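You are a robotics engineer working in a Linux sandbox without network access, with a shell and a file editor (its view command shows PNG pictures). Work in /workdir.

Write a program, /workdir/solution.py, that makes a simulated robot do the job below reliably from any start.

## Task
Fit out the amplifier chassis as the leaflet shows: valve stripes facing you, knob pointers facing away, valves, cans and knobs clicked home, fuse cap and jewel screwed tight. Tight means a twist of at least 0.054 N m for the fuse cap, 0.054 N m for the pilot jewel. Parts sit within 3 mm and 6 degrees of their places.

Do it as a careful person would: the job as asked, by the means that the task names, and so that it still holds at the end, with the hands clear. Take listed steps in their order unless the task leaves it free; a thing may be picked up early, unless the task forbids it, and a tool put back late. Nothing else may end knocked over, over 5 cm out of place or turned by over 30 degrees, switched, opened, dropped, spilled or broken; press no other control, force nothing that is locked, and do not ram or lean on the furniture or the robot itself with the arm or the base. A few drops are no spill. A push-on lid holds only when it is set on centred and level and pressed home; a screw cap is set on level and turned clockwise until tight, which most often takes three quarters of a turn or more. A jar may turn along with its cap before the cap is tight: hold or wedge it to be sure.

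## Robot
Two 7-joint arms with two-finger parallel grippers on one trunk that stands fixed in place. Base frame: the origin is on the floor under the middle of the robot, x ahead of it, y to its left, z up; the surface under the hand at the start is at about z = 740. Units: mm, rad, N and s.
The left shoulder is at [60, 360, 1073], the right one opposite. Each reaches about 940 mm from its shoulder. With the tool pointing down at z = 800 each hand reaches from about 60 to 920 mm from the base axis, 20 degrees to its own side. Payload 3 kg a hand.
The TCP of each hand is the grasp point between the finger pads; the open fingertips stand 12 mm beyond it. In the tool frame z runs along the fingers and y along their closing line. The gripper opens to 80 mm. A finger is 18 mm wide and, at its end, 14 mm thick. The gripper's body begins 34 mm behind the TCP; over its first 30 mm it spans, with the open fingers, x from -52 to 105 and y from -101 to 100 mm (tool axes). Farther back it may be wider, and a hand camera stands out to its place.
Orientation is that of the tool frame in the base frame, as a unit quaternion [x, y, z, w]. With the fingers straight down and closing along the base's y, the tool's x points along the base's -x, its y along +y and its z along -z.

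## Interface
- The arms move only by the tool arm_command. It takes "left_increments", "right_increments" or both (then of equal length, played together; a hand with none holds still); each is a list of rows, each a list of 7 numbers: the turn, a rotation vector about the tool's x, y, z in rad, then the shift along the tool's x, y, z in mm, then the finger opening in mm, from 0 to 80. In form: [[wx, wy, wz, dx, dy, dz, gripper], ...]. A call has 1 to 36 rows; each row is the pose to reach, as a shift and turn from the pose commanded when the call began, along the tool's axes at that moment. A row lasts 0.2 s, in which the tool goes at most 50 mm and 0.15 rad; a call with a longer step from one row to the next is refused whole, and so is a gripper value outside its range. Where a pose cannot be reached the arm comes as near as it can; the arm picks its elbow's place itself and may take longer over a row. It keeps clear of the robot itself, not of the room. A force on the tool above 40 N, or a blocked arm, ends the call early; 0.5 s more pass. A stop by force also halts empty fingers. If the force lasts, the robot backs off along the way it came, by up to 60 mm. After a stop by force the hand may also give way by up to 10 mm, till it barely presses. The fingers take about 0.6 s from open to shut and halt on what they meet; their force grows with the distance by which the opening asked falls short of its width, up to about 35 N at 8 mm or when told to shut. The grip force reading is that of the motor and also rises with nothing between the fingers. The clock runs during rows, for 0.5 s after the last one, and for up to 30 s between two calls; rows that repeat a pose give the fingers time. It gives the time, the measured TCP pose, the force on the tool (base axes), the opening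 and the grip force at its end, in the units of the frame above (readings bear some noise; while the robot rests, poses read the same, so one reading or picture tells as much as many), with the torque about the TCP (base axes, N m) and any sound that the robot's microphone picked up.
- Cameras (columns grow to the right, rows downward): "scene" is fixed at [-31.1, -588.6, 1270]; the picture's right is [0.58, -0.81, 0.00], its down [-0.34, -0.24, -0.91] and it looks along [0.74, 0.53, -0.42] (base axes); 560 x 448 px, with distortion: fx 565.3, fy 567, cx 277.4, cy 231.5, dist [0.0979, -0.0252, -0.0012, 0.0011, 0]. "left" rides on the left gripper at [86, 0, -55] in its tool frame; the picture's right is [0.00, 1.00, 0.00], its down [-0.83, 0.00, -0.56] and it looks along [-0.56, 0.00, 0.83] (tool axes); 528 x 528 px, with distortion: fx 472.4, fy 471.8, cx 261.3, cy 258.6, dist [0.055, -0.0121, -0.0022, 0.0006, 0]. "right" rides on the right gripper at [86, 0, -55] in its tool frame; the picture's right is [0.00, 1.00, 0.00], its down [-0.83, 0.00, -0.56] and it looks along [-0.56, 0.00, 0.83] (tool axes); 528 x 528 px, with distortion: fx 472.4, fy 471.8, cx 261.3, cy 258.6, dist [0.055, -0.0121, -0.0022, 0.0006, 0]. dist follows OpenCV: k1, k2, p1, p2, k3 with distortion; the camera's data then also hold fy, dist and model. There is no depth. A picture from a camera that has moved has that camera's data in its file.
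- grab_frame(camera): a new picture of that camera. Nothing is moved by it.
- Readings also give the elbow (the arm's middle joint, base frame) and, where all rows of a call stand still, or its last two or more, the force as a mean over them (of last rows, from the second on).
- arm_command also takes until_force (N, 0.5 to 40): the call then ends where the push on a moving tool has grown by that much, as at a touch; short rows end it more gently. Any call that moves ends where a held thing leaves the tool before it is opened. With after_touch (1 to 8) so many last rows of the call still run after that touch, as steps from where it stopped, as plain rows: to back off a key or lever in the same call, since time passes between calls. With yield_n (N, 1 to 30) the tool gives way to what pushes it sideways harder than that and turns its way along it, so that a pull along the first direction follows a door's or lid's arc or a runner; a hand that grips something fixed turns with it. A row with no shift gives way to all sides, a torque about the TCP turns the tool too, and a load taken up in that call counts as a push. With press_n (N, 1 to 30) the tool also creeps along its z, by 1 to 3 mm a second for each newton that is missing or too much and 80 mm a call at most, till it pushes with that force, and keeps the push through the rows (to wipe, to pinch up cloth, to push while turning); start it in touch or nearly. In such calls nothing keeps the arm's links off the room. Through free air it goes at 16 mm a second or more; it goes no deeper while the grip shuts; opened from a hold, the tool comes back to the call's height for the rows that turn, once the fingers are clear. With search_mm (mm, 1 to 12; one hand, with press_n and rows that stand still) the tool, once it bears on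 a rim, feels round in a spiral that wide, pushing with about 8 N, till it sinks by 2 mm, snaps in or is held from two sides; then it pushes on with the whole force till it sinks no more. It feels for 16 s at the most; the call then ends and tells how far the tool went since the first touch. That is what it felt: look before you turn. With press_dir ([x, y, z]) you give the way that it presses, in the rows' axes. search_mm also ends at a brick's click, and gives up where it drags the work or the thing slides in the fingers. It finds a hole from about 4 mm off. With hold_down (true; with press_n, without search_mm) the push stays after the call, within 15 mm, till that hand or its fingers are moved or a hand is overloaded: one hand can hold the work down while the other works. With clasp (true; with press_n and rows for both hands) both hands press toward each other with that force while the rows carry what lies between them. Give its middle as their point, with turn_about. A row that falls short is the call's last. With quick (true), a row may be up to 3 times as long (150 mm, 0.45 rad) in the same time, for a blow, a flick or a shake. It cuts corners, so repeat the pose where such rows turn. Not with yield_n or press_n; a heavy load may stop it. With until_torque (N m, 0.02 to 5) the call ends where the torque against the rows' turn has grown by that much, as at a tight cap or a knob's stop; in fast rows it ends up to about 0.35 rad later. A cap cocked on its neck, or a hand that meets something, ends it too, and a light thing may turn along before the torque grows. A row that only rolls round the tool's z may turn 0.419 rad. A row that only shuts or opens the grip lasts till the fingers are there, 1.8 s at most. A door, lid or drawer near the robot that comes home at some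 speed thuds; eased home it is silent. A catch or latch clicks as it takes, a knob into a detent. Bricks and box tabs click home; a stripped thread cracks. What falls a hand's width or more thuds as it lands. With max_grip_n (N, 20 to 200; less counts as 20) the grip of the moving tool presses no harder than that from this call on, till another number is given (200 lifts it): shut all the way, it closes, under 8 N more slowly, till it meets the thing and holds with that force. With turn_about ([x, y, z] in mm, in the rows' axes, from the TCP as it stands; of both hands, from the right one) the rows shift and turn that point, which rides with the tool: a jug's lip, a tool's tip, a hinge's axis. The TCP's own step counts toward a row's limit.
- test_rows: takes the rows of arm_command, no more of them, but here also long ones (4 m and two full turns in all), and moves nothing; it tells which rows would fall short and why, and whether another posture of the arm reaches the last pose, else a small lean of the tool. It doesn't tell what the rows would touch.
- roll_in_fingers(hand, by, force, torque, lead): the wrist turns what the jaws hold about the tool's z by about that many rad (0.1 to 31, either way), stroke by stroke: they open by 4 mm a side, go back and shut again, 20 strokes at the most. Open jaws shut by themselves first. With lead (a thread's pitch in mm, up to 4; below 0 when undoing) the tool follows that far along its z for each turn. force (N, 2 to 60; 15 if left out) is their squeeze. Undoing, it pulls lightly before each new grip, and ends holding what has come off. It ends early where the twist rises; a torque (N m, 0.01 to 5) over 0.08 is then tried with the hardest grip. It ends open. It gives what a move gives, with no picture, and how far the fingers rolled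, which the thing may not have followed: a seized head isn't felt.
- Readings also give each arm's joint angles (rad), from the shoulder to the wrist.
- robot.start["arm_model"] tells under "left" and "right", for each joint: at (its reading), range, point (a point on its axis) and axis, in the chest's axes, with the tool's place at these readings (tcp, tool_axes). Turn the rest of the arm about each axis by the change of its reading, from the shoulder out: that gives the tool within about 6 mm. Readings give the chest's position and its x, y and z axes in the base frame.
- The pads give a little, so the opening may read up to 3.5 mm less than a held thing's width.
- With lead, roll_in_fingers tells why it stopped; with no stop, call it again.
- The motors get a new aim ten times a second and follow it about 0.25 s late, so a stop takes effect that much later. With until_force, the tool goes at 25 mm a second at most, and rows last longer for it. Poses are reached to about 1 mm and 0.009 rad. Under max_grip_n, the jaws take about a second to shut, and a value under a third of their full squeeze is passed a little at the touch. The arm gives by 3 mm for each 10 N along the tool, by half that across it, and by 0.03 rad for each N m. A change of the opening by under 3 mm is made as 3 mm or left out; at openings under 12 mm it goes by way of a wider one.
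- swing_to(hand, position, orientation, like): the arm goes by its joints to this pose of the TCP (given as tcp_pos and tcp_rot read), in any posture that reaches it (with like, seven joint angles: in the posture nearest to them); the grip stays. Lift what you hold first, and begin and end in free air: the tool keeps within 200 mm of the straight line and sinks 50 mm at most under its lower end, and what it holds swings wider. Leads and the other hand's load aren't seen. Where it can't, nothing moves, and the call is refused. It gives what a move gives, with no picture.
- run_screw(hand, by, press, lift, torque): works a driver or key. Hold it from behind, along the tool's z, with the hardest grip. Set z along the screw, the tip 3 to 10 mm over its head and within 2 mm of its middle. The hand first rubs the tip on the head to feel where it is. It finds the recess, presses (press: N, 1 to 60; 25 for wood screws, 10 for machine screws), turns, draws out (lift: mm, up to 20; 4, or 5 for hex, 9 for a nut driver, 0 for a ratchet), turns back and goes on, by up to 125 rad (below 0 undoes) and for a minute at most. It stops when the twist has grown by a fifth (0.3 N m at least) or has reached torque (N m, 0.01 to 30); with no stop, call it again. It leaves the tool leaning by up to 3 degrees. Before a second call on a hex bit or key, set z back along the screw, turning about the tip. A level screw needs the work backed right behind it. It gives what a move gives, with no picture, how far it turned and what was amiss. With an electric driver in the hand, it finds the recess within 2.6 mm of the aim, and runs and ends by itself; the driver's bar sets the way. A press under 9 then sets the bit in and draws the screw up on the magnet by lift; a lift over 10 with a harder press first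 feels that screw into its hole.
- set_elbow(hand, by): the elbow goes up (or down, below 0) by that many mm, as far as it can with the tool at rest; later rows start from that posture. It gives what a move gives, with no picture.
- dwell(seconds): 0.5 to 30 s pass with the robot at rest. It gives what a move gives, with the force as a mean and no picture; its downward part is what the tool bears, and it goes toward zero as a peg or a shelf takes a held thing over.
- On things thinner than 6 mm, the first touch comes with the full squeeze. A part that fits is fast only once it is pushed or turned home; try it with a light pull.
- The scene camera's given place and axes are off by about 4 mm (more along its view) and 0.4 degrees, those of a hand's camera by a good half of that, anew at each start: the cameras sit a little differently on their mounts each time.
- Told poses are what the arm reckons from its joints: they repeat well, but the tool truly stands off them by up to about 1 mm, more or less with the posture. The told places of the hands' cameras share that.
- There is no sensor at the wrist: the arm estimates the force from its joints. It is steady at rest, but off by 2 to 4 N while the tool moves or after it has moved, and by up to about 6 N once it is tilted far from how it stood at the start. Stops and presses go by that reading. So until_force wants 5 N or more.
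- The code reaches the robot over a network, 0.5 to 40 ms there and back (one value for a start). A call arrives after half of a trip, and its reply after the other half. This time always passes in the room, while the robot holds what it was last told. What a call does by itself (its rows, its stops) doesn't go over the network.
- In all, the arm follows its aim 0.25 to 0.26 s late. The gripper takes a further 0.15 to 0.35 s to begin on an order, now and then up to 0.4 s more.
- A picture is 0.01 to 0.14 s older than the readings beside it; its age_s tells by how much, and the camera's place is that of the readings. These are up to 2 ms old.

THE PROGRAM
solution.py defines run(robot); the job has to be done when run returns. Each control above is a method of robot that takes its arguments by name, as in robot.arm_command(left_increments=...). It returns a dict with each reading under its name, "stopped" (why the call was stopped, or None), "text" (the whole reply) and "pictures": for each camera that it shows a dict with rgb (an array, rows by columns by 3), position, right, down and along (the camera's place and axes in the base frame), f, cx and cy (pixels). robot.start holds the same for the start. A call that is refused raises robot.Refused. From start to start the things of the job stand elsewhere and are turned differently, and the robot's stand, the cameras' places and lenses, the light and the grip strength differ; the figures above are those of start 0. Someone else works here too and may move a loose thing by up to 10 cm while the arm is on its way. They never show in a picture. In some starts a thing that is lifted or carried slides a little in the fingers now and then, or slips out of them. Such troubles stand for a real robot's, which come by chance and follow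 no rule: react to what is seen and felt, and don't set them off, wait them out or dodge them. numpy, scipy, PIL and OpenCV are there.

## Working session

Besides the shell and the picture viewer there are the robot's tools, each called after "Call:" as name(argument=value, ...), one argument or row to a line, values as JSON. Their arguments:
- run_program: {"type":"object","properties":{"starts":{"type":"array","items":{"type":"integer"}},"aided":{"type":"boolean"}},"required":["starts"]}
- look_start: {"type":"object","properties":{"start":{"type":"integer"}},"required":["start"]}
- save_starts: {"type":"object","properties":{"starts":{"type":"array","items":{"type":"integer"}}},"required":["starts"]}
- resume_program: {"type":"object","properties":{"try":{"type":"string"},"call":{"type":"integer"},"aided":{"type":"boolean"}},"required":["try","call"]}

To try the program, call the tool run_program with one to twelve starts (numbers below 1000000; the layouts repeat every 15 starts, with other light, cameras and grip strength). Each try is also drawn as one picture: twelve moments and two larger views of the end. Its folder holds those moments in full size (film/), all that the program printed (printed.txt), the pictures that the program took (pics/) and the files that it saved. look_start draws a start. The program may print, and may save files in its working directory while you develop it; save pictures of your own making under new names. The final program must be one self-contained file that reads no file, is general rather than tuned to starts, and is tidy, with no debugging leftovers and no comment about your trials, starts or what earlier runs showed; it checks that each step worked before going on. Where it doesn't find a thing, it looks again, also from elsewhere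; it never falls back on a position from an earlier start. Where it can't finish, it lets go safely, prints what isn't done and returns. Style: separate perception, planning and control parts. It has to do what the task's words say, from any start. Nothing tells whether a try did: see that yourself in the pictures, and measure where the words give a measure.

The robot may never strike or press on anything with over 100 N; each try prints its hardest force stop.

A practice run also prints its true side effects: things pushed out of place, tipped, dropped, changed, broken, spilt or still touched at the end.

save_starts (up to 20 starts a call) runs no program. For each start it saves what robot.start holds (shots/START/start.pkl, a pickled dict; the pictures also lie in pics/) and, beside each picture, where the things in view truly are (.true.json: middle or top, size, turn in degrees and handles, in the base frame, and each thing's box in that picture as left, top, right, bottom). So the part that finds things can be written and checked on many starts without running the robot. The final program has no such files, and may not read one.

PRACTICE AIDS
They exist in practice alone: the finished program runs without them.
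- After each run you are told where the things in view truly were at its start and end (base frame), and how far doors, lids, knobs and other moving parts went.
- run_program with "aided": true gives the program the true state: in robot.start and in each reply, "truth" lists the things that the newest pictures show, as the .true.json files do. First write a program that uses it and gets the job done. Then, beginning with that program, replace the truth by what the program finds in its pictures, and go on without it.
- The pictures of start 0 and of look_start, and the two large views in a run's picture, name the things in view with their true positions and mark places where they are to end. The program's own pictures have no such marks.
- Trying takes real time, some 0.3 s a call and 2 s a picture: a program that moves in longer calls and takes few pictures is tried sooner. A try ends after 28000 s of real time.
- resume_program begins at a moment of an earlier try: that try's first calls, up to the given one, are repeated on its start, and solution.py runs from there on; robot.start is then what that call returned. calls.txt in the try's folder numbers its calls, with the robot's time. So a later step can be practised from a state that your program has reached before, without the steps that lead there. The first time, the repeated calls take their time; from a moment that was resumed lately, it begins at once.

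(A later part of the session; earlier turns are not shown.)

```bash
cd /workdir/dev/src; cat 60_skills.py 70_task.py; cat ../debug.py
```

```text
# =============================================================================
# Control: handling parts
# =============================================================================

class Hands:
    """The moves by which a part is picked up, shifted, passed on and put down."""

    FAINT = 0.13            # edges that agree less than this with a picture are not those of the part

    def __init__(self, bench):
        self.bench, self.scene = bench, bench.scene

    def take(self, arm, part):
        """Shuts the jaws on a part."""
        arm.set_jaws(0, max_grip_n=200)
        print('take', arm.side, part.kind.name, 'opening', arm.opening)  #D
        if not max(part.kind.width - 7, 2.5) < arm.opening < part.kind.width + 4:
            arm.failed.append(arm.pose)
            arm.set_jaws(max(arm.opening, part.kind.width) + 8)
            arm.move(arm.pose @ shift(z=-STANDOFF), 12)
            raise Trouble(f"the jaws did not shut on the {part.kind.name}")
        grip = inverse(arm.pose) @ part.pose
        station = held_at(grip)
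        squared = frame_along(axis(grip) * [1, 0, 1], grip[:3, 0], apply(grip, station) * [1, 0, 1]) @ shift(*-station)
        arm.part, part.grip = part, squared

    def let_go(self, arm, play=PLAY):
        part, arm.part = arm.part, None
        part.pose, part.grip = arm.pose @ part.grip, None
        arm.set_jaws(part.kind.width + play)
        return part

    def check_grip(self, arm):
        """Measures with the hand's own camera how the part lies in the fingers."""
        part, view = arm.part, self.bench.view(arm)
        grip, agreement = fit_in_hand(part.kind, arm.pose, part.grip, view)
        if agreement < 2 * self.FAINT:
            about = shift(z=PAD_MIDDLE)
            slid = [about @ turn(Y, swing) @ inverse(about) @ part.grip @ shift(z=slide) for swing, slide in zip(*grid((-22, 0, 22), (-14, 0, 14)))]
            other, better = max((fit_in_hand(part.kind, arm.pose, guess, view, 8) for guess in slid), key=lambda fit: fit[1])
            grip, agreement = (other, better) if better > agreement + 0.06 else (grip, agreement)
        print('grip', arm.side, 'agree %.2f' % agreement, 'moved', apply(grip, part.kind.middle) - apply(part.grip, part.kind.middle), '%.1f deg' % angle_between(axis(grip), axis(part.grip)), GRIP(grip))  #D
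        if agreement > self.FAINT:
            part.grip = grip
        part.pose = arm.pose @ part.grip
        part.read_mark([view])
        TRUTH(self.bench, part)  #D

    def pick_up(self, pick):
        arm, part = pick.arm, pick.part
        self.bench.park(self.bench.other(arm))
        arm.set_jaws(pick.opening)
        self.bench.travel(arm, part.pose @ pick.grasp @ shift(z=-STANDOFF))
        view = self.bench.view(arm)
        neighbours = [solid for other in self.scene.loose if other is not part for solid in other.solids()]
        pose, agreement = track(part.kind, part.pose, view, neighbours)
        colour = colour_score(part.kind, pose[None], [Colours(view)])[0][0]
        print('track agree %.2f colour %.2f' % (agreement, colour), 'moved', apply(pose, part.kind.middle) - part.middle)  #D
        if agreement + 0.5 * colour < 0.25:
            raise Trouble(f"the {part.kind.name} has been moved")
        part.pose = pose
        goal = pose @ pick.grasp
        arm.reach(goal @ shift(z=-STANDOFF + 12), within=0.5)
        short = arm.feel(goal, 9)
        print('descent short %.1f' % short)  #D
        if short > 3.5:
            arm.failed.append(goal)
            arm.move(goal @ shift(z=-STANDOFF), 12)
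            raise Trouble(f"the fingers met something on their way to the {part.kind.name}")
        self.take(arm, part)
        self.scene.loose.remove(part)
        arm.follow(shift(z=np.array([0, 10, 70])) @ arm.pose, np.array([5, 15]))
        self.check_grip(arm)

    def drag(self, arm, start, end):
        """Presses the shut fingertips on a part and draws it over the ground."""
        self.bench.park(self.bench.other(arm))
        arm.set_jaws(0)
        self.bench.travel(arm, shift(z=22) @ start)
        arm.feel(shift(z=-8) @ start, 5, 4)
        down = (-arm.pose[2, :3]).tolist()
        arm.stay(3, press_n=5, press_dir=down)
        arm.move(shift(*origin(end) - origin(start)) @ arm.pose, 2, press_n=5, press_dir=down)
        arm.follow(shift(z=np.array([0, 4, 45])) @ arm.pose, np.array([1, 15]))

    def set_down(self, arm, effort=None):
        """Leaves the held part in the open, where it can be picked up in a better grasp."""
        self.bench.park(self.bench.other(arm))
        pose = plan_set_down(arm, self.bench.arms, self.scene.obstacles(), effort)
        if pose is None:
            raise Trouble(f"there is no room to set the {arm.part.kind.name} down")
        self.bench.travel(arm, shift(z=35) @ pose @ inverse(arm.part.grip))
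        self.check_grip(arm)
        goal = pose @ turn(Z, heading(inverse(pose) @ arm.part.pose)) @ inverse(arm.part.grip)
        arm.reach(shift(z=20) @ goal, within=0.5)
        arm.feel(shift(z=-3) @ goal, 6, 3)
        self.scene.loose.append(self.let_go(arm))
        arm.move(arm.pose @ shift(z=-STANDOFF), 12)

    def meet(self, holder, guest, visits):
        """Brings the guest before the held part, for the first of the visits that can be made; returns that one."""
        opening = holder.part.kind.width + PLAY
        guest.set_jaws(opening)
        for visit in visits[:10]:
            meetings = plan_meetings(holder, guest, visit, STANDOFF, opening, self.scene.obstacles())
            for hold, wait in itertools.islice(meetings, 3):
                try:
                    if max(gap(holder.pose, hold)) > 1:
                        if clearance(hold[None], moving_points(holder), arm_solids(guest), 60)[0] < 50 or gap(holder.pose, guest.pose)[0] < 200:
                            self.bench.park(guest)
                        self.bench.travel(holder, hold)
                    self.bench.travel(guest, wait)
                    return visit
                except Lost:
                    raise
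                except Trouble as trouble:
                    print('meet:', trouble)  #D
                    continue
        raise Trouble(f"the hands cannot meet at the {holder.part.kind.name}")

    def hand_over(self, holder, visits):
        """Passes the part to the other hand, unless what that hand sees of it calls for another plan."""
        guest, part = self.bench.other(holder), holder.part
        print('visits', [GRIP(inverse(v)) for v in visits[:3]])  #D
        visit = self.meet(holder, guest, visits)
        planned = part.grip
        self.check_grip(holder)
        view = self.bench.view(guest)
        grip, agreement = fit_in_hand(part.kind, holder.pose, part.grip, view)
        if agreement > self.FAINT:
            part.pose = holder.pose @ grip
        print('guest', GRIP(inverse(visit)), 'agree %.2f' % agreement, 'moved', part.middle - apply(holder.pose @ part.grip, part.kind.middle))  #D
        part.read_mark([view])
        distance, angle = gap(planned @ shift(*part.kind.middle), part.grip @ shift(*part.kind.middle))
        if distance > 6 or angle > 9:
            return
        if share_part(part.kind, inverse(part.grip), visit[None])[0] < 2:
            return
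        goal = part.pose @ visit
        guest.reach(goal @ shift(z=-STANDOFF + 10), within=0.5)
        if guest.feel(goal, 10) > 4:
            guest.failed.append(goal)
            guest.move(goal @ shift(z=-STANDOFF), 12)
            raise Trouble(f"the {guest.side} hand met something on its way to the {part.kind.name}")
        self.take(guest, part)
        holder.part = None
        holder.set_jaws(part.kind.width + PLAY)
        holder.move(holder.pose @ shift(z=-STANDOFF), 12)
        guest.stay()
        self.bench.park(holder)
        self.check_grip(guest)


class Fitter:
    """The moves by which a held part is made fast in its seat."""

    NUDGES = [(0, 0), (1, 0), (-1, 0), (0, 1), (0, -1), (2, 0), (-2, 0)]    # in units of the seat's play, x towards the camera
    PUSH = 26               # N
    SCREW_GRIP = 26         # N; at this the fingers slip long before a thread strips
    TIGHT = 0.08            # N m

    def __init__(self, hands):
        self.hands, self.bench, self.scene, self.redone = hands, hands.bench, hands.scene, set()

    @staticmethod
    def height(arm, seat):
        """How far the held part stands above its seat."""
        return origin(arm.pose @ arm.part.grip)[2] - origin(seat.pose)[2]

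    def lift_out(self, arm, seat):
        arm.move(shift(z=seat.entry + 12 - self.height(arm, seat)) @ arm.pose, 5)

    def aim(self, arm, seat):
        """Measures the grip anew above a seat, and returns the tool pose that puts the part on it."""
        self.hands.check_grip(arm)
        part = arm.part
        goal = seat.pose @ turn(Z, 0 if seat.kind in MARKED else heading(part.pose)) @ inverse(part.grip)
        room = hand_room(goal[None], seat.kind.width + 6, self.scene.around(seat), floor=-1)[0]
        if room < -1 or not is_final(seat.kind, inverse(part.grip)) or (seat.kind in MARKED and not part.marked):
            raise Trouble(f"the {seat.kind.name} has slid in the fingers")
        return goal

    def enter(self, arm, seat):
        """Lowers the part until it rests in its seat, trying a little to each side if it does not go in."""
        for attempt, nudge_by in enumerate(self.NUDGES):
            goal = self.aim(arm, seat)
            goal = shift(*apply(turn(Z, heading(goal)), seat.play * np.array([*nudge_by, 0]))) @ goal
            arm.reach(shift(z=seat.entry + 4) @ goal, 6)
            arm.feel(shift(z=-1.5) @ goal, 7, 3)
            print('touch at %.1f' % self.height(arm, seat), 'nudge', nudge_by, arm.force)  #D
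            if seat.kind is FUSE and attempt > 2 and self.height(arm, seat) > seat.catch:
                arm.press(8, search_mm=2)
            if self.height(arm, seat) < seat.catch:
                return
            self.lift_out(arm, seat)
        raise Trouble(f"the {seat} does not go in")

    def push_home(self, arm, seat):
        """Presses the part until it clicks.  If it sticks, it is rocked about its axis and pressed in a fresh grip."""
        arm.sounds.clear()
        about = shift(*origin(seat.pose))
        for rock in (0, 2.5, 5):
            if rock:
                arm.press(14, about @ turn(Z, rock * np.sin(np.linspace(0, 2 * np.pi, 17))) @ inverse(about) @ arm.pose)
                arm.set_jaws(seat.kind.width + 4)
                arm.set_jaws(0)
            arm.press(30 if rock else self.PUSH)
            print('pressed', rock, 'to %.1f' % self.height(arm, seat), arm.sounds, arm.force)  #D
            if any("snap" in sound or "click" in sound for sound in arm.sounds):
                return
        self.lift_out(arm, seat)
        raise Trouble(f"the {seat} did not click")

    def screw_home(self, arm, seat, stroke):
        """Turns the part clockwise, stroke by stroke, until it has twice held against the fingers' twist."""
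        about = frame_along(Z, X, origin(arm.pose @ arm.part.grip))
        start, angles, held = inverse(about) @ arm.pose, np.linspace(0, -stroke, stroke // 6 + 1), 0
        for turned in range(0, 1200, stroke):
            sunk = np.minimum((turned - angles) / 360, 2) * THREAD_PITCH
            arm.follow(about @ turn(Z, angles) @ shift(z=-sunk) @ start, turn_speed=7.5, max_grip_n=self.SCREW_GRIP)
            twist = arm.read("wrist_torque")[2]
            op = arm.opening  #D
            arm.set_jaws(seat.kind.width + 8)
            twist -= arm.read("wrist_torque")[2]
            print('stroke', turned + stroke, 'twist %.3f' % twist, op, arm.force, arm.sounds)  #D
            held = held + 1 if twist > self.TIGHT else 0
            if held >= 2 and turned >= 720:
                return
            arm.follow(about @ turn(Z, angles[::-1]) @ shift(z=-sunk[-1]) @ start, turn_speed=7.5)
            arm.set_jaws(0)
        return  #D
        self.lift_out(arm, seat)
        raise Trouble(f"the {seat} does not get tight")

    def sits_right(self, arm, seat):
        """Whether the hand's camera shows the part in its seat, upright and turned as it should be."""
        view = self.bench.view(arm)
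        pose, agreement = track(seat.kind, seat.pose, view, self.scene.installed())
        part = Part(seat.kind, pose)
        part.read_mark([view])
        off = inverse(seat.pose) @ part.pose
        print('SEATED', seat, 'agree %.2f' % agreement, 'off', origin(off), 'tilt %.1f yaw %.1f' % (angle_between(axis(off), Z), heading(off)))  #D
        TRUTH(self.bench, part)  #D
        return agreement > 0.2 and origin(off)[2] < 2.5 and (not part.marked or abs(heading(off)) < 4.5)

    def install(self, arm, seat, tool, stroke):
        """Puts the held part on its seat, makes it fast, and checks it; one that sits badly is taken off again."""
        self.bench.park(self.bench.other(arm))
        self.bench.travel(arm, shift(z=seat.entry + 12) @ tool)
        self.enter(arm, seat)
        if seat.fastening == CLICKED:
            self.push_home(arm, seat)
        elif seat.fastening == SCREWED:
            self.screw_home(arm, seat, stroke)
        part, seated = self.hands.let_go(arm, 8), arm.pose
        arm.follow(shift(z=np.array([0, 20, 50])) @ seated, np.array([6, 15]))
        if not self.sits_right(arm, seat):
            if seat.fastening != SCREWED and seat not in self.redone:
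                self.redone.add(seat)
                arm.feel(seated, 9)
                self.hands.take(arm, part)
                self.lift_out(arm, seat)
                raise Trouble(f"the {seat} did not sit right")
            print(f"The {seat} could not be seen to sit right.")
        self.scene.fitted[seat] = Part(seat.kind, seat.pose)


# =============================================================================
# The job
# =============================================================================

class Job:
    """Fits one part after the other, and gets over what goes wrong on the way."""

    MOST_STEPS = 36

    def __init__(self, bench):
        self.bench, self.scene, self.hands = bench, bench.scene, Hands(bench)
        self.fitter = Fitter(self.hands)
        self.surveys, self.unfound = 0, self.scene.missing()
        self.setbacks = 0       # steps that have failed in the present grip

    @property
    def holder(self):
        return next((arm for arm in self.bench.arms if arm.part), None)

    def plan_pick(self, part, routes):
        return plan_pick(self.bench.arms, part, self.scene.obstacles(part), routes.effort)

    def fetch(self, routes):
        """Picks up the handiest part for a seat, or drags one to where that can be done."""
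        parts = [part for part in self.scene.loose if part.kind is routes.kind]
        if not parts or self.scene.missing() > self.unfound:
            self.surveys += 1
            self.bench.survey(15 * (self.surveys % 3))
            self.unfound = self.scene.missing()
            return
        picks = [pick for pick in (self.plan_pick(part, routes) for part in parts) if pick]
        pick = min(picks, key=lambda pick: pick.cost, default=None)
        part = pick.part if pick else parts[0]
        arm = pick.arm if pick else min(self.bench.arms, key=lambda arm: length(arm.chain.points[0] - part.middle))
        part = self.bench.inspect(arm, part)
        TRUTH(self.bench, part)  #D
        pick = self.plan_pick(part, routes)
        print('PICK', pick and (pick.arm.side, GRIP(inverse(pick.grasp)), pick.opening, 'cost %.1f effort %.1f' % (pick.cost, pick.effort)))  #D
        if pick is None or pick.cost - 1.2 * pick.effort > 9:
            drag = plan_drag(self.bench.arms, part, self.scene.obstacles(part))
            print('DRAG', drag and (drag[0].side, origin(drag[1]), origin(drag[2])))  #D
            if drag:
                self.hands.drag(*drag)
                part.pose = shift(*0.7 * (origin(drag[2]) - origin(drag[1]))) @ part.pose
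                return
        if pick is None:
            raise Trouble(f"the {part.kind.name} cannot be got at")
        self.hands.pick_up(pick)

    def step(self, seat, routes):
        """Does what brings a part nearer to its seat; a grip that keeps failing is given up."""
        arm = self.holder
        if arm is None:
            return self.fetch(routes)
        if self.setbacks < 2 and (arm.part.marked or seat.kind not in MARKED):
            seating = plan_seating(arm, seat, arm.part.grip, self.scene.around(seat))
            if seating:
                return self.fitter.install(arm, seat, *seating)
        if self.setbacks < 4 and routes.by_hand:
            visits = routes.visits(self.bench.other(arm), inverse(arm.part.grip))[0]
            if len(visits):
                return self.hands.hand_over(arm, visits)
        self.hands.set_down(arm, routes.effort)

    def fit(self, seat):
        """Tells whether the seat got its part."""
        print('=====', seat)  #D
        for arm in self.bench.arms:
            arm.failed.clear()
        routes = Routes(self.bench.arms, seat, self.scene.around(seat))
        for _ in range(self.MOST_STEPS):
            holder = self.holder
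            try:
                self.step(seat, routes)
            except Trouble as trouble:
                print(f"{seat}: {trouble}")
                self.setbacks += 1
            if self.holder is None or self.holder is not holder:
                self.setbacks = 0
            if seat in self.scene.fitted:
                return True
            if OVERTIME(): return False  #D
        return False

    def finish(self):
        """Puts down what is still held, and takes both hands away."""
        for arm in self.bench.arms:
            try:
                if arm.part:
                    self.hands.set_down(arm)
                self.bench.park(arm)
            except Trouble as trouble:
                print(trouble)


def run(robot):
    bench = Bench(robot)
    try:
        bench.explore()
    except Trouble as trouble:
        print(f"Nothing was fitted: {trouble}.")
        return
    job = Job(bench)
    SHOW(bench)  #D
    for seat in SEATS:
        if SKIP(seat): continue  #D
        if not job.fit(seat):
            GIVE_UP(job, seat)  #D
            break
    job.finish()
    missing = [str(seat) for seat in SEATS if seat not in bench.scene.fitted]
    print("Not done: " + ", ".join(missing) if missing else "All parts are fitted.")

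# ---------------------------------------------------------------- development only
import builtins as _b, pickle as _pk, time as _time, traceback as _tb
np.set_printoptions(precision=1,suppress=True,linewidth=200)
_logf=None
def print(*a,**k):
    global _logf
    if _logf is None: _logf=open('log.txt','w')
    _b.print('[%d %.0f]'%(_Rec.n,_Rec.clock),*a,**k,file=_logf,flush=True)
class _Rec:
    n=0; clock=0; truth=None
    def __init__(s,r):
        s._r=r; s.start=r.start; s.Refused=r.Refused; s.f=open('rec.pkl','wb'); s._put('start',{},r.start)
    def _put(s,name,kw,r):
        d={k:v for k,v in r.items() if k!='pictures'}
        d['pictures']={c:{k:v for k,v in p.items() if k!='rgb'} for c,p in (r.get('pictures') or {}).items()}
        _pk.dump((name,kw,d),s.f); s.f.flush()
        if r.get('truth'): _Rec.truth=r['truth']
        _Rec.clock=r.get('clock',_Rec.clock)
    def __getattr__(s,name):
        def call(**kw):
            try: r=getattr(s._r,name)(**kw)
            except s._r.Refused as e:
                print('REFUSED',name,e); _pk.dump((name,kw,{'refused':str(e)}),s.f); raise
            _Rec.n+=1; s._put(name,kw,r)
            ex=[l for l in r['text'].split('\n') if l and not l.startswith(('left_','right_','chest','clock','left joints','right joints','taken','every row','stops so far')) and 'changed by as much' not in l]
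            if ex: print('   >>',name,[e[:160] for e in ex])
            return r
        return call
def GRIP(grip):
    g=inverse(grip); a=-axis(g); pitch=angle_between(a,Z); cam=g[:3,0]
    return 's%.0f p%.0f r%.0f'%(apply(g,Z*3)[2],pitch*np.sign(-g[2,0]+1e-6),np.degrees(np.arctan2(-g[0,1],g[1,1]))%360-180)
def TRUTH(bench,part):
    a=bench.arms[0] if not bench.arms[1].part else bench.arms[1]
    mine='%s %s ax %s mk %s%.0f'%(part.kind.name.split()[0],part.middle,np.round(axis(part.pose),2).tolist(),'' if part.marked else '?',heading(part.pose))
    T=[t for t in (_Rec.truth or []) if t['name']==part.kind.name]
    if not T: print('   mine',mine); return
    t=min(T,key=lambda t:length(apply(a.base,np.array(t['centre'],float))-part.middle))
    print('   mine',mine,'| err',part.middle-apply(a.base,np.array(t['centre'],float)),'true yaw',t['yaw'],'tilt',t['tilt'],'my tilt %.0f'%angle_between(axis(part.pose),Z))
def SHOW(bench):
    for a in bench.arms: print(a.side,'chassis',origin(inverse(a.base)),'mount',origin(a.mount))
    print('loose',[(p.kind.name.split()[0][:4]+p.kind.name.split()[-1][0],*p.middle[:2].astype(int).tolist()) for p in bench.scene.loose])
def GIVE_UP(job,seat): print('GAVE UP',seat); _b.print('GAVE UP',seat)
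LIMIT=1900; ONLY=None
def OVERTIME(): return _Rec.clock>LIMIT
def SKIP(seat): return ONLY is not None and SEATS.index(seat) not in ONLY
_view=Bench.view
def _logged_view(self,arm):
    v=_view(self,arm)
    _pk.dump(('view',{},dict(refused=1,side=arm.side,tool=v.tool,mount=v.mount,base=arm.base,opening=arm.opening,mat_tone=arm.mat_tone,other=(self.other(arm).pose,self.other(arm).opening),n=_Rec.n,
        held=[(a.side,a.part.kind.name,a.part.grip,a.pose) for a in self.arms if a.part],loose=[(p.kind.name,p.pose) for p in self.scene.loose] if self.scene else [],
        fitted=[SEATS.index(s) for s in self.scene.fitted] if self.scene else [])),arm.robot.f)
    return v
Bench.view=_logged_view
_run=run
def run(robot):
    t=_time.time()
    try: _run(_Rec(robot))
    except Exception:
        print(_tb.format_exc()); _b.print(_tb.format_exc()[-600:])
    print('real %.0f cpu %.0f'%(_time.time()-t,_time.process_time()))
```

```bash
cd /workdir; cat dev/mlog.sh; ls runs/012_start102 | head; wc runs/012_start1*/log.txt; cut -c1-170 runs/012_start102/log.txt | grep -v "^\[[0-9 ]*\]    mine" | head -330 | tail -200
```

```text
grep -v "grip \|track\|descent\|take \|pressing\|guest\|visits\|touch\|pressed\|stroke" /workdir/tmp/mock_$1.txt | cut -c1-170 | sed 's/np.float64//g'
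calls.txt
film
film.png
log.txt
pics
printed.txt
rec.pkl
solution.py
     4     84    532 runs/012_start100/log.txt
   459   7093  36843 runs/012_start101/log.txt
   463   7107  36757 runs/012_start102/log.txt
   341   4816  23537 runs/012_start103/log.txt
   406   5940  29542 runs/012_start104/log.txt
   424   6471  33484 runs/012_start105/log.txt
   456   6828  34010 runs/012_start106/log.txt
     4     83    533 runs/012_start107/log.txt
   378   5779  29409 runs/012_start108/log.txt
     4     83    538 runs/012_start109/log.txt
     4     83    534 runs/012_start110/log.txt
   453   6955  35935 runs/012_start111/log.txt
  3396  51322 261654 total
[339 753] pressed 0 to 5.1 [] [ 2.1 -1.3  9.7]
[340 757]    pressing [-0.8  1.7 13.4] [-0.05, -0.23, -0.03]
[344 764]    >> arm_command ['heard: snap']
[344 764]    pressing [-5.8  2.7 31. ] [0.13, -0.16, -0.01]
[345 766] pressed 2.5 to 0.1 ['heard: snap'] [-0.5 -0.  11.1]
[348 770] SEATED preamp valve at (-10, 140) agree 0.42 off [-1.3  1.2  1.2] tilt 0.4 yaw 0.2
[348 770] ===== preamp valve at (-10, 60)
[352 780] PICK ('left', 's18 p-90 r-91', np.float64(36.64), 'cost 9.6 effort 3.1')
[355 789] track agree 0.59 colour 0.47 moved [-0.2 -0.1  0.3]
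[359 795] descent short 0.6
[360 796] take left preamp valve opening 30.5
[362 798] grip left agree 0.65 moved [ 0.4  0.  -0.3] 0.5 deg s17 p-90 r-91
[362 798] visits ['s63 p-90 r90', 's63 p0 r45', 's63 p0 r-135']
[366 808] grip left agree 0.67 moved [ 1.2  0.  -0.8] 0.8 deg s16 p-90 r-91
[367 808] guest s63 p-90 r90 agree 0.37 moved [-2.1 -4.8  2.8]
[372 817] take right preamp valve opening 28.1
[377 825] grip right agree 0.50 moved [-0.6 -0.1  0.5] 2.3 deg s64 p-92 r90
[377 825] visits ['s24 p90 r90', 's24 p135 r90', 's24 p180 r90']
[381 833] grip right agree 0.59 moved [-0.3 -0.   1.7] 2.6 deg s64 p-90 r90
[382 833] guest s24 p90 r90 agree 0.59 moved [-1.3  0.2 -2.7]
[386 840] take left preamp valve opening 30.5
[391 849] grip left agree 0.58 moved [-0.5  0.1 -0.9] 2.9 deg s24 p87 r90
[391 849] visits ['s63 p0 r90', 's63 p0 r-90', 's63 p-90 r90']
[395 857] grip left agree 0.73 moved [ 0.5 -0.2 -0.3] 2.6 deg s24 p90 r90
[396 857] guest s63 p0 r90 agree 0.58 moved [-0.2  0.9  2. ]
[401 865] take right preamp valve opening 28.4
[406 873] grip right agree 0.70 moved [-1.2 -0.3  1.8] 0.5 deg s64 p-1 r90
[406 873] visits ['s24 p90 r90', 's24 p90 r-90', 's24 p135 r0']
[409 879] grip right agree 0.68 moved [-0.2 -0.   0.4] 0.3 deg s65 p0 r90
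[410 879] guest s24 p90 r90 agree 0.65 moved [ 0.1 -0.9 -0.2]
[415 889] take left preamp valve opening 30.5
[420 897] grip left agree 0.76 moved [ 0.2 -0.1 -0. ] 0.3 deg s24 p90 r90
[420 897] visits ['s63 p0 r-38', 's63 p0 r90', 's63 p0 r-90']
[423 905] grip left agree 0.74 moved [ 0.1 -0.  -0.3] 0.5 deg s24 p90 r90
[424 905] guest s63 p0 r-38 agree 0.59 moved [0.3 0.5 0.1]
[429 913] take right preamp valve opening 28.4
[434 922] grip right agree 0.69 moved [ 1.8 -0.3 -2. ] 0.9 deg s61 p-1 r-38
[434 922] visits ['s24 p90 r0', 's24 p90 r135', 's24 p90 r-45']
[439 938] grip right agree 0.68 moved [-0.8  0.1  1. ] 0.4 deg s62 p-1 r-39
[440 938] guest s24 p90 r0 agree 0.66 moved [ 0.   0.4 -1.1]
[444 945] take left preamp valve opening 30.5
[449 955] grip left agree 0.73 moved [ 0.  -0.1 -0.6] 0.9 deg s24 p89 r0
[449 955] visits ['s63 p0 r0', 's63 p0 r-12', 's63 p0 r12']
[452 960] grip left agree 0.73 moved [ 0.1  0.  -0.1] 0.2 deg s24 p88 r0
[453 960] guest s63 p0 r0 agree 0.59 moved [-0.9 -1.3  2. ]
[458 968] take right preamp valve opening 28.4
[463 976] grip right agree 0.64 moved [-0.8  0.2  1.4] 1.1 deg s65 p-1 r0
[465 981] grip right agree 0.62 moved [-0.4 -0.   0.6] 0.4 deg s66 p-1 r-0
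[471 990] touch at 5.8 nudge (0, 0) [ 0.5  0.4 -0.3]
[472 993]    >> arm_command ['heard: snap']
[472 993]    pressing [-3.7 -4.2 25.6] [-0.18, 0.04, 0.01]
[473 994] pressed 0 to 0.6 ['heard: snap'] [-1.3 -1.6 12.8]
[476 998] SEATED preamp valve at (-10, 60) agree 0.62 off [-0.   0.3  0.7] tilt 1.4 yaw -0.1
[476 998] ===== screening can at (-10, 140)
[480 1011] PICK ('right', 's24 p-105 r-0', np.float64(55.1), 'cost 2.7 effort 1.1')
[483 1019] track agree 0.54 colour 0.75 moved [-0.3 -0.1  0.1]
[487 1025] descent short 0.4
[488 1026] take right screening can opening 39.3
[490 1028] grip right agree 0.53 moved [-0.3 -0.   0.2] 0.8 deg s24 p-106 r0
[490 1028] visits ['s68 p0 r0', 's68 p0 r30', 's68 p0 r150']
[494 1038] grip right agree 0.63 moved [0. 0. 0.] 0.0 deg s24 p-106 r0
[495 1038] guest s68 p0 r0 agree 0.60 moved [ 0.1 -0.7 -0.8]
[500 1046] take left screening can opening 39.8
[505 1053] grip left agree 0.57 moved [ 0.4 -0.3 -0.6] 0.6 deg s68 p-0 r-0
[507 1058] grip left agree 0.54 moved [-0.1  0.1 -0.5] 0.5 deg s67 p1 r-0
[512 1069] touch at 1.3 nudge (0, 0) [-2.   1.6  5.1]
[513 1071]    >> arm_command ['heard: snap']
[513 1071]    pressing [-12.3   3.8  26.8] [-0.14, 0.14, 0.19]
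[514 1073] pressed 0 to 0.2 ['heard: snap'] [-6.7  1.4 10.6]
[517 1077] SEATED screening can at (-10, 140) agree 0.67 off [-0.  -0.2 -1.2] tilt 0.3 yaw 0.0
[517 1077] ===== screening can at (-10, 60)
[522 1092] PICK ('right', 's14 p90 r170', np.float64(55.1), 'cost 3.3 effort 1.1')
[525 1098] track agree 0.41 colour 0.67 moved [-0.2 -1.   0.4]
[529 1104] descent short 1.1
[530 1106] take right screening can opening 40.2
[532 1108] grip right agree 0.68 moved [-1.2  0.  -0.5] 0.2 deg s12 p90 r170
[532 1108] visits ['s68 p0 r0', 's68 p0 r30', 's68 p0 r150']
[536 1120] grip right agree 0.67 moved [-0.1 -0.1  0. ] 0.2 deg s12 p90 r170
[537 1120] guest s68 p0 r0 agree 0.64 moved [ 0.2  0.6 -1.1]
[542 1128] take left screening can opening 40.0
[547 1136] grip left agree 0.52 moved [ 0.3 -0.1 -1. ] 0.3 deg s67 p-0 r0
[549 1140] grip left agree 0.60 moved [ 0.4  0.  -1.1] 0.2 deg s66 p-0 r0
[554 1151] touch at 1.6 nudge (0, 0) [-1.   2.5  3.7]
[555 1154]    >> arm_command ['heard: snap']
[555 1154]    pressing [-6.1  5.3 24.1] [-0.18, -0.33, 0.26]
[556 1155] pressed 0 to -0.6 ['heard: snap'] [-1.6  2.8 10.4]
[559 1159] SEATED screening can at (-10, 60) agree 0.55 off [ 0.3 -0.7 -1.2] tilt 0.2 yaw 0.0
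[559 1159] ===== mains fuse at (-10, -150)
[564 1173] PICK ('right', 's30 p0 r120', np.float64(20.0), 'cost 1.6 effort 0.0')
[567 1179] track agree 0.40 colour 0.35 moved [ 0.   0.2 -0.2]
[571 1186] descent short 0.7
[572 1187] take right mains fuse opening 5.3
[574 1189] grip right agree 0.56 moved [ 0.1 -0.2 -0.1] 0.4 deg s30 p-1 r120
[576 1194] grip right agree 0.47 moved [-1.   0.1  0.1] 0.3 deg s31 p-1 r120
[580 1200] touch at -0.3 nudge (0, 0) [-1.5 -0.7  3.8]
[583 1204] SEATED mains fuse at (-10, -150) agree 0.39 off [-0.7 -0.4 -0.3] tilt 0.4 yaw 0.0
[583 1204] ===== pilot jewel at (-72, -150)
[587 1214] PICK ('right', 's12 p0 r-90', np.float64(33.7), 'cost 1.2 effort 0.0')
[590 1220] track agree 0.58 colour 0.51 moved [0.3 0.  0.1]
[594 1226] descent short 0.5
[595 1227] take right pilot jewel opening 18.8
[597 1229] grip right agree 0.70 moved [ 0.1 -0.1  0. ] 0.7 deg s12 p0 r-90
[599 1232] grip right agree 0.66 moved [0. 0. 0.] 0.2 deg s12 p0 r-90
[604 1240] touch at 3.2 nudge (0, 0) [0.2 0.3 0.5]
[606 1244] stroke 60 twist 0.000 19.0 [-0.1  0.9  0.9] ['heard: snap']
[610 1251] stroke 120 twist -0.010 20.2 [0.3 0.6 0.9] ['heard: snap']
[614 1260] stroke 180 twist 0.000 20.2 [-0.6  0.   1. ] ['heard: snap']
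[618 1269] stroke 240 twist 0.000 19.0 [0.5 0.2 1.2] ['heard: snap']
[622 1278] stroke 300 twist 0.030 20.2 [-0.4 -0.2 -0.6] ['heard: snap']
[626 1286] stroke 360 twist -0.040 20.2 [0.1 0.2 0.6] ['heard: snap']
[630 1295] stroke 420 twist -0.060 19.0 [ 1.2 -0.7  0.2] ['heard: snap']
[634 1305] stroke 480 twist 0.030 20.2 [0.6 0.4 0.4] ['heard: snap']
[638 1313] stroke 540 twist -0.020 20.2 [1.  0.8 0.8] ['heard: snap']
[642 1322] stroke 600 twist 0.050 19.0 [-1.2  0.7 -0.1] ['heard: snap']
[646 1331] stroke 660 twist 0.000 20.2 [-0.6  0.   0.1] ['heard: snap']
[650 1340] stroke 720 twist 0.090 20.2 [-0.4  0.   0.2] ['heard: snap']
[654 1349] stroke 780 twist 0.130 20.2 [-0.3  0.8  1. ] ['heard: snap']
[657 1352] SEATED pilot jewel at (-72, -150) agree 0.59 off [-0.1 -0.1 -0.2] tilt 0.5 yaw 0.0
[657 1352] ===== fuse cap at (-10, -150)
[661 1361] PICK ('right', 's23 p0 r-30', np.float64(34.3), 'cost 1.2 effort 0.0')
[664 1366] track agree 0.53 colour 0.40 moved [ 0.4 -0.1 -0.1]
[668 1372] descent short 0.5
[669 1374] take right fuse cap opening 20.2
[671 1376] grip right agree 0.55 moved [-0.6  0.   0. ] 5.0 deg s23 p-5 r-30
[673 1380] grip right agree 0.56 moved [ 0.1  0.  -0. ] 0.1 deg s23 p-5 r-30
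[684 1400] PICK ('right', 's23 p0 r180', np.float64(34.3), 'cost 1.2 effort 0.0')
[687 1407] track agree 0.53 colour 0.43 moved [ 0.4 -0.2  0.2]
[691 1413] descent short 0.6
[692 1414] take right fuse cap opening 19.9
[694 1416] grip right agree 0.61 moved [-0.1 -0.   0.1] 0.4 deg s23 p0 r179
[696 1420] grip right agree 0.57 moved [-0.2 -0.   0.1] 0.5 deg s23 p-0 r179
[701 1427] touch at 2.4 nudge (0, 0) [-1.5  0.   1.1]
[703 1430] stroke 30 twist -0.010 20.2 [-0.  -0.8  1.1] ['heard: snap']
[707 1438] stroke 60 twist 0.000 20.3 [-1.1  0.5  0.2] ['heard: snap']
[711 1445] stroke 90 twist -0.090 19.7 [-0.1 -0.8 -0.9] ['heard: snap']
[715 1454] stroke 120 twist -0.080 20.2 [-0.3 -0.2  0.7] ['heard: snap']
[719 1460] stroke 150 twist -0.030 20.3 [-0.5  1.2 -0.3] ['heard: snap']
[723 1467] stroke 180 twist -0.010 19.7 [-0.2  1.1 -0.2] ['heard: snap']
[727 1474] stroke 210 twist -0.020 20.0 [-0.  -1.  -0.1] ['heard: snap']
[731 1480] stroke 240 twist -0.030 20.3 [-0.5  0.7  0.1] ['heard: snap']
[735 1489] stroke 270 twist 0.000 19.7 [-0.3 -1.1  0.6] ['heard: snap']
[739 1495] stroke 300 twist -0.010 20.0 [0.4 0.9 0.5] ['heard: snap']
[743 1504] stroke 330 twist -0.010 20.3 [-0.9 -0.4  0.5] ['heard: snap']
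[747 1510] stroke 360 twist -0.020 19.7 [-0.2 -1.  -1. ] ['heard: snap']
[751 1518] stroke 390 twist 0.010 20.0 [-0.4 -0.3 -0.1] ['heard: snap']
[755 1524] stroke 420 twist -0.050 20.3 [-1.4  0.9  0.3] ['heard: snap']
[759 1531] stroke 450 twist -0.020 19.7 [0.1 1.  0.2] ['heard: snap']
[763 1539] stroke 480 twist 0.030 20.2 [0.  0.5 0.1] ['heard: snap']
[767 1545] stroke 510 twist 0.020 20.3 [-0.8 -0.2 -0.3] ['heard: snap']
[771 1552] stroke 540 twist 0.000 19.7 [ 0.2 -0.4  0.5] ['heard: snap']
[775 1559] stroke 570 twist -0.040 19.9 [-0.  -0.7 -0.5] ['heard: snap']
[779 1565] stroke 600 twist 0.010 20.3 [-0.6  0.6  0.4] ['heard: snap']
[783 1572] stroke 630 twist -0.050 20.0 [-0.3 -1.3 -1.2] ['heard: snap']
[787 1580] stroke 660 twist -0.010 19.9 [-0.2 -0.9  0.1] ['heard: snap']
[791 1586] stroke 690 twist -0.020 20.3 [ 0.9 -0.1  1.7] ['heard: snap']
[795 1592] stroke 720 twist 0.060 19.7 [-2.3 -1.1 -0.2] ['heard: snap']
[799 1599] stroke 750 twist 0.090 19.7 [-0.4  0.9  0. ] ['heard: snap']
[803 1606] stroke 780 twist 0.060 19.7 [ 0.3  0.5 -0.7] ['heard: snap']
[807 1613] stroke 810 twist 0.060 19.7 [ 0.1 -0.  -0.9] ['heard: snap']
[811 1620] stroke 840 twist 0.050 19.7 [ 0.7  0.3 -0.8] ['heard: snap']
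[815 1627] stroke 870 twist 0.080 19.7 [ 0.2 -0.5  0.8] ['heard: snap']
[819 1634] stroke 900 twist 0.070 19.7 [-0.8 -0.4  0.3] ['heard: snap']
[823 1640] stroke 930 twist 0.090 19.7 [-0.3  0.   0.4] ['heard: snap']
[827 1646] stroke 960 twist 0.080 19.7 [-0.4  1.1 -0.2] ['heard: snap']
[831 1653] stroke 990 twist 0.110 19.7 [-0.9 -0.4 -0.6] ['heard: snap']
[835 1660] stroke 1020 twist 0.130 19.7 [-0.3 -0.9 -0.1] ['heard: snap']
[838 1663] SEATED fuse cap at (-10, -150) agree 0.48 off [-0.1 -0.3 -0.2] tilt 0.5 yaw -0.0
[838 1663] ===== pointer knob at (-72, 155)
[842 1673] PICK ('right', 's13 p0 r120', np.float64(36.3), 'cost 1.4 effort 0.0')
[845 1680] track agree 0.47 colour 0.37 moved [-0.7  0.8  0.4]
[849 1686] descent short 0.8
[850 1687] take right pointer knob opening 22.1
[852 1689] grip right agree 0.60 moved [ 0. -0. -0.] 0.3 deg s13 p-1 r120
[854 1695] grip right agree 0.58 moved [-0. -0. -0.] 0.2 deg s13 p-1 r119
[859 1702] touch at 1.4 nudge (0, 0) [-0.2  1.7  4.9]
[860 1704]    >> arm_command ['heard: snap']
[860 1704]    pressing [-8.6 -5.9 25.1] [-0.11, 0.14, 0.1]
[861 1706] pressed 0 to -1.4 ['heard: snap'] [-2.3  0.   9.4]
[864 1709] SEATED pointer knob at (-72, 155) agree 0.52 off [ 0.2 -0.1  0.6] tilt 0.3 yaw -2.6
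[864 1709] ===== pointer knob at (-72, 97)
[868 1723] PICK ('right', 's13 p0 r0', np.float64(36.3), 'cost 1.2 effort 0.0')
[871 1727] track agree 0.44 colour 0.28 moved [ 0.2 -0.4  0.3]
[874 1732] descent short 0.6
[875 1733] take right pointer knob opening 21.6
[877 1736] grip right agree 0.68 moved [-0.  -0.1 -0. ] 0.1 deg s14 p0 r0
[879 1740] grip right agree 0.64 moved [-0. -0. -0.] 0.1 deg s14 p-0 r3
[883 1746] touch at 1.8 nudge (0, 0) [0.2 0.1 5.9]
[884 1748]    >> arm_command ['heard: snap']
[884 1748]    pressing [-3.9 -3.9 24.1] [-0.18, 0.12, 0.1]
[885 1749] pressed 0 to -1.6 ['heard: snap'] [2.  1.4 8. ]
[888 1753] SEATED pointer knob at (-72, 97) agree 0.50 off [0.6 0.  0.1] tilt 0.4 yaw -1.0
[888 1753] ===== pointer knob at (-72, 39)
[892 1763] PICK ('left', 's18 p0 r-120', np.float64(36.3), 'cost 2.1 effort 0.0')
[896 1777] track agree 0.52 colour 0.38 moved [-0.1 -1.3  0.5]
[899 1782] descent short 0.5
[900 1783] take left pointer knob opening 21.8
[902 1785] grip left agree 0.57 moved [-0.1 -0.1 -0. ] 0.1 deg s17 p-0 r-120
[904 1789] grip left agree 0.60 moved [0. 0. 0.] 0.4 deg s17 p0 r-120
[908 1795] touch at 1.3 nudge (0, 0) [-1.5  1.6  4.1]
[909 1797]    >> arm_command ['heard: snap']
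```

```bash
cd /workdir; for s in 101 105 111; do echo "== $s"; grep -E "stroke|=====" runs/012_start$s/log.txt | awk '/stroke/{printf "%s:%s ", $4,$6} /=====/{printf "\n%s %s %s ", $2,$4,$5}' | tail -8; echo; done; cat runs/012_start100/log.txt; cat runs/012_start102/printed.txt | tail -5
```

```text
== 101
1077] preamp valve 
1218] preamp valve 
1416] screening can 
1490] screening can 
1599] mains fuse 
1636] pilot jewel 60:0.030 120:0.010 180:-0.020 240:0.000 300:0.080 360:-0.010 420:-0.030 480:-0.030 540:0.010 600:-0.020 660:0.010 720:0.240 780:0.160 
1778] fuse cap 30:-0.030 60:0.020 90:-0.080 120:0.010 150:0.070 180:-0.020 210:-0.060 240:-0.020 270:-0.010 300:0.020 330:0.050 360:0.010 390:0.010 420:0.010 450:-0.020 480:-0.010 510:-0.020 540:0.000 570:0.000 600:0.000 630:0.010 660:-0.030 690:0.040 720:0.050 750:-0.010 780:-0.120 810:-0.020 840:0.050 870:0.010 900:-0.040 930:-0.030 960:0.000 990:-0.040 1020:-0.020 1050:-0.040 1080:-0.020 1110:0.010 1140:-0.070 1170:0.070 1200:-0.040 
2104] pointer knob 
== 105
1043] screening can 
1134] mains fuse 
1179] pilot jewel 90:-0.010 180:0.000 270:-0.020 360:-0.110 450:-0.020 540:0.070 630:0.030 720:0.040 810:0.110 900:0.000 990:-0.010 1080:0.030 1170:0.120 1260:0.060 
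1362] fuse cap 30:0.010 60:-0.010 90:0.010 120:-0.010 150:0.090 180:-0.030 210:0.050 240:0.010 270:-0.080 300:0.030 330:0.040 360:-0.160 390:0.040 420:-0.070 450:-0.010 480:0.100 510:-0.090 540:0.010 570:-0.010 600:-0.090 630:0.120 660:-0.130 690:-0.060 720:-0.040 750:0.040 780:0.120 810:0.110 
1575] pointer knob 
1682] pointer knob 
1754] pointer knob 
1846] pointer knob 
== 111
854] preamp valve 
953] preamp valve 
1107] screening can 
1185] screening can 
1294] mains fuse 
1350] pilot jewel 60:-0.240 120:0.160 180:0.010 240:0.010 300:0.000 360:0.090 420:-0.020 480:0.010 540:-0.020 600:-0.030 660:0.000 720:0.050 780:0.230 840:0.100 
1539] fuse cap 30:-0.020 60:-0.010 90:-0.020 120:-0.100 150:-0.030 180:0.060 210:0.100 240:-0.010 270:-0.060 300:-0.100 330:-0.020 360:-0.100 390:0.190 420:-0.040 450:0.050 480:0.020 510:-0.020 540:0.070 570:-0.060 600:-0.020 630:0.010 660:-0.010 690:0.040 720:0.080 750:0.040 780:0.120 810:0.060 840:0.110 870:0.070 900:0.030 930:0.120 960:0.060 990:0.040 1020:0.100 1050:-0.050 1080:0.070 1110:0.040 1140:0.060 1170:0.140 1200:0.050 
1841] pointer knob 
[48 71] right chassis [551.4 138.4 805.4] mount [ 83.6   0.2 -51.8]
[48 71] left chassis [551.3 138.7 805. ] mount [ 83.    2.5 -54.8]
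[48 71] loose [('screc', 135, -268), ('screc', -137, -377), ('powev', 153, 308), ('preav', -62, 300), ('powev', -160, 208), ('powev', -33, 217), ('rectv', -135, 473), ('preav', 41, 254), ('powev', 189, 252), ('piloj', 26, -390), ('fusec', -82, -299), ('poink', -33, -297), ('poink', -138, 46), ('poink', -162, -4), ('poink', -148, -136), ('mainf', 29, -244)]
[48 71] ===== power valve at (62, 84)
```

```bash
cd /workdir; cat > dev/sl.sh <<'E'
# short log of a run: bash sl.sh 012_start103
grep -v "grip \|track\|descent\|take \|pressing\|guest s\|visits\|touch\|pressed 0\|stroke\|heard: snap'\]$\|   mine" /workdir/runs/$1/log.txt | cut -c1-190 | sed 's/np.float64//g'
E
bash dev/sl.sh 012_start103 | tail -75
```

```text
[350 819] meet: the right arm has no way to go
[350 819] meet: the right arm has no way to go
[350 819] meet: the right arm has no way to go
[350 819] meet: the right arm has no way to go
[350 819] meet: the right arm has no way to go
[350 819] meet: the right arm has no way to go
[350 819] meet: the right arm has no way to go
[350 819] meet: the right arm has no way to go
[350 819] meet: the right arm has no way to go
[350 819] rectifier valve at (-10, -56): the hands cannot meet at the rectifier valve
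[351 849] meet: the right arm has no way to go
[351 849] meet: the right arm has no way to go
[351 849] meet: the right arm has no way to go
[351 849] meet: the right arm has no way to go
[351 849] meet: the right arm has no way to go
[351 849] meet: the right arm has no way to go
[351 849] meet: the right arm has no way to go
[351 849] meet: the right arm has no way to go
[351 849] meet: the right arm has no way to go
[351 849] meet: the right arm has no way to go
[351 849] meet: the right arm has no way to go
[351 849] meet: the right arm has no way to go
[351 849] meet: the right arm has no way to go
[351 849] meet: the right arm has no way to go
[351 849] meet: the right arm has no way to go
[351 849] meet: the right arm has no way to go
[351 849] meet: the right arm has no way to go
[351 849] meet: the right arm has no way to go
[351 849] meet: the right arm has no way to go
[351 849] meet: the right arm has no way to go
[351 849] meet: the right arm has no way to go
[351 849] meet: the right arm has no way to go
[351 849] meet: the right arm has no way to go
[351 849] meet: the right arm has no way to go
[351 849] meet: the right arm has no way to go
[351 849] meet: the right arm has no way to go
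[351 849] meet: the right arm has no way to go
[351 849] meet: the right arm has no way to go
[351 849] meet: the right arm has no way to go
[351 849] meet: the right arm has no way to go
[351 849] rectifier valve at (-10, -56): the hands cannot meet at the rectifier valve
[351 849] rectifier valve at (-10, -56): the right arm has no way to go
[351 849] rectifier valve at (-10, -56): the right arm has no way to go
[351 849] rectifier valve at (-10, -56): the right arm has no way to go
[351 849] rectifier valve at (-10, -56): the right arm has no way to go
[351 849] rectifier valve at (-10, -56): the right arm has no way to go
[351 849] rectifier valve at (-10, -56): the right arm has no way to go
[351 849] rectifier valve at (-10, -56): the right arm has no way to go
[351 849] rectifier valve at (-10, -56): the right arm has no way to go
[351 849] rectifier valve at (-10, -56): the right arm has no way to go
[351 849] rectifier valve at (-10, -56): the right arm has no way to go
[351 849] rectifier valve at (-10, -56): the right arm has no way to go
[351 849] rectifier valve at (-10, -56): the right arm has no way to go
[351 849] rectifier valve at (-10, -56): the right arm has no way to go
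[351 849] rectifier valve at (-10, -56): the right arm has no way to go
[351 849] rectifier valve at (-10, -56): the right arm has no way to go
[351 849] rectifier valve at (-10, -56): the right arm has no way to go
[351 849] rectifier valve at (-10, -56): the right arm has no way to go
[351 849] rectifier valve at (-10, -56): the right arm has no way to go
[351 849] rectifier valve at (-10, -56): the right arm has no way to go
[351 849] rectifier valve at (-10, -56): the right arm has no way to go
[351 849] rectifier valve at (-10, -56): the right arm has no way to go
[351 849] rectifier valve at (-10, -56): the right arm has no way to go
[351 849] rectifier valve at (-10, -56): the right arm has no way to go
[351 849] rectifier valve at (-10, -56): the right arm has no way to go
[351 849] rectifier valve at (-10, -56): the right arm has no way to go
[351 849] rectifier valve at (-10, -56): the right arm has no way to go
[351 849] rectifier valve at (-10, -56): the right arm has no way to go
[351 849] rectifier valve at (-10, -56): the right arm has no way to go
[351 849] rectifier valve at (-10, -56): the right arm has no way to go
[351 849] GAVE UP rectifier valve at (-10, -56)
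[351 849] the right arm has no way to go
[351 849] the right arm has no way to go
[351 849] Not done: rectifier valve at (-10, -56), preamp valve at (-10, 140), preamp valve at (-10, 60), screening can at (-10, 140), screening can at (-10, 60), mains fuse at (-10, -150), 
[351 849] real 2102 cpu 265
```

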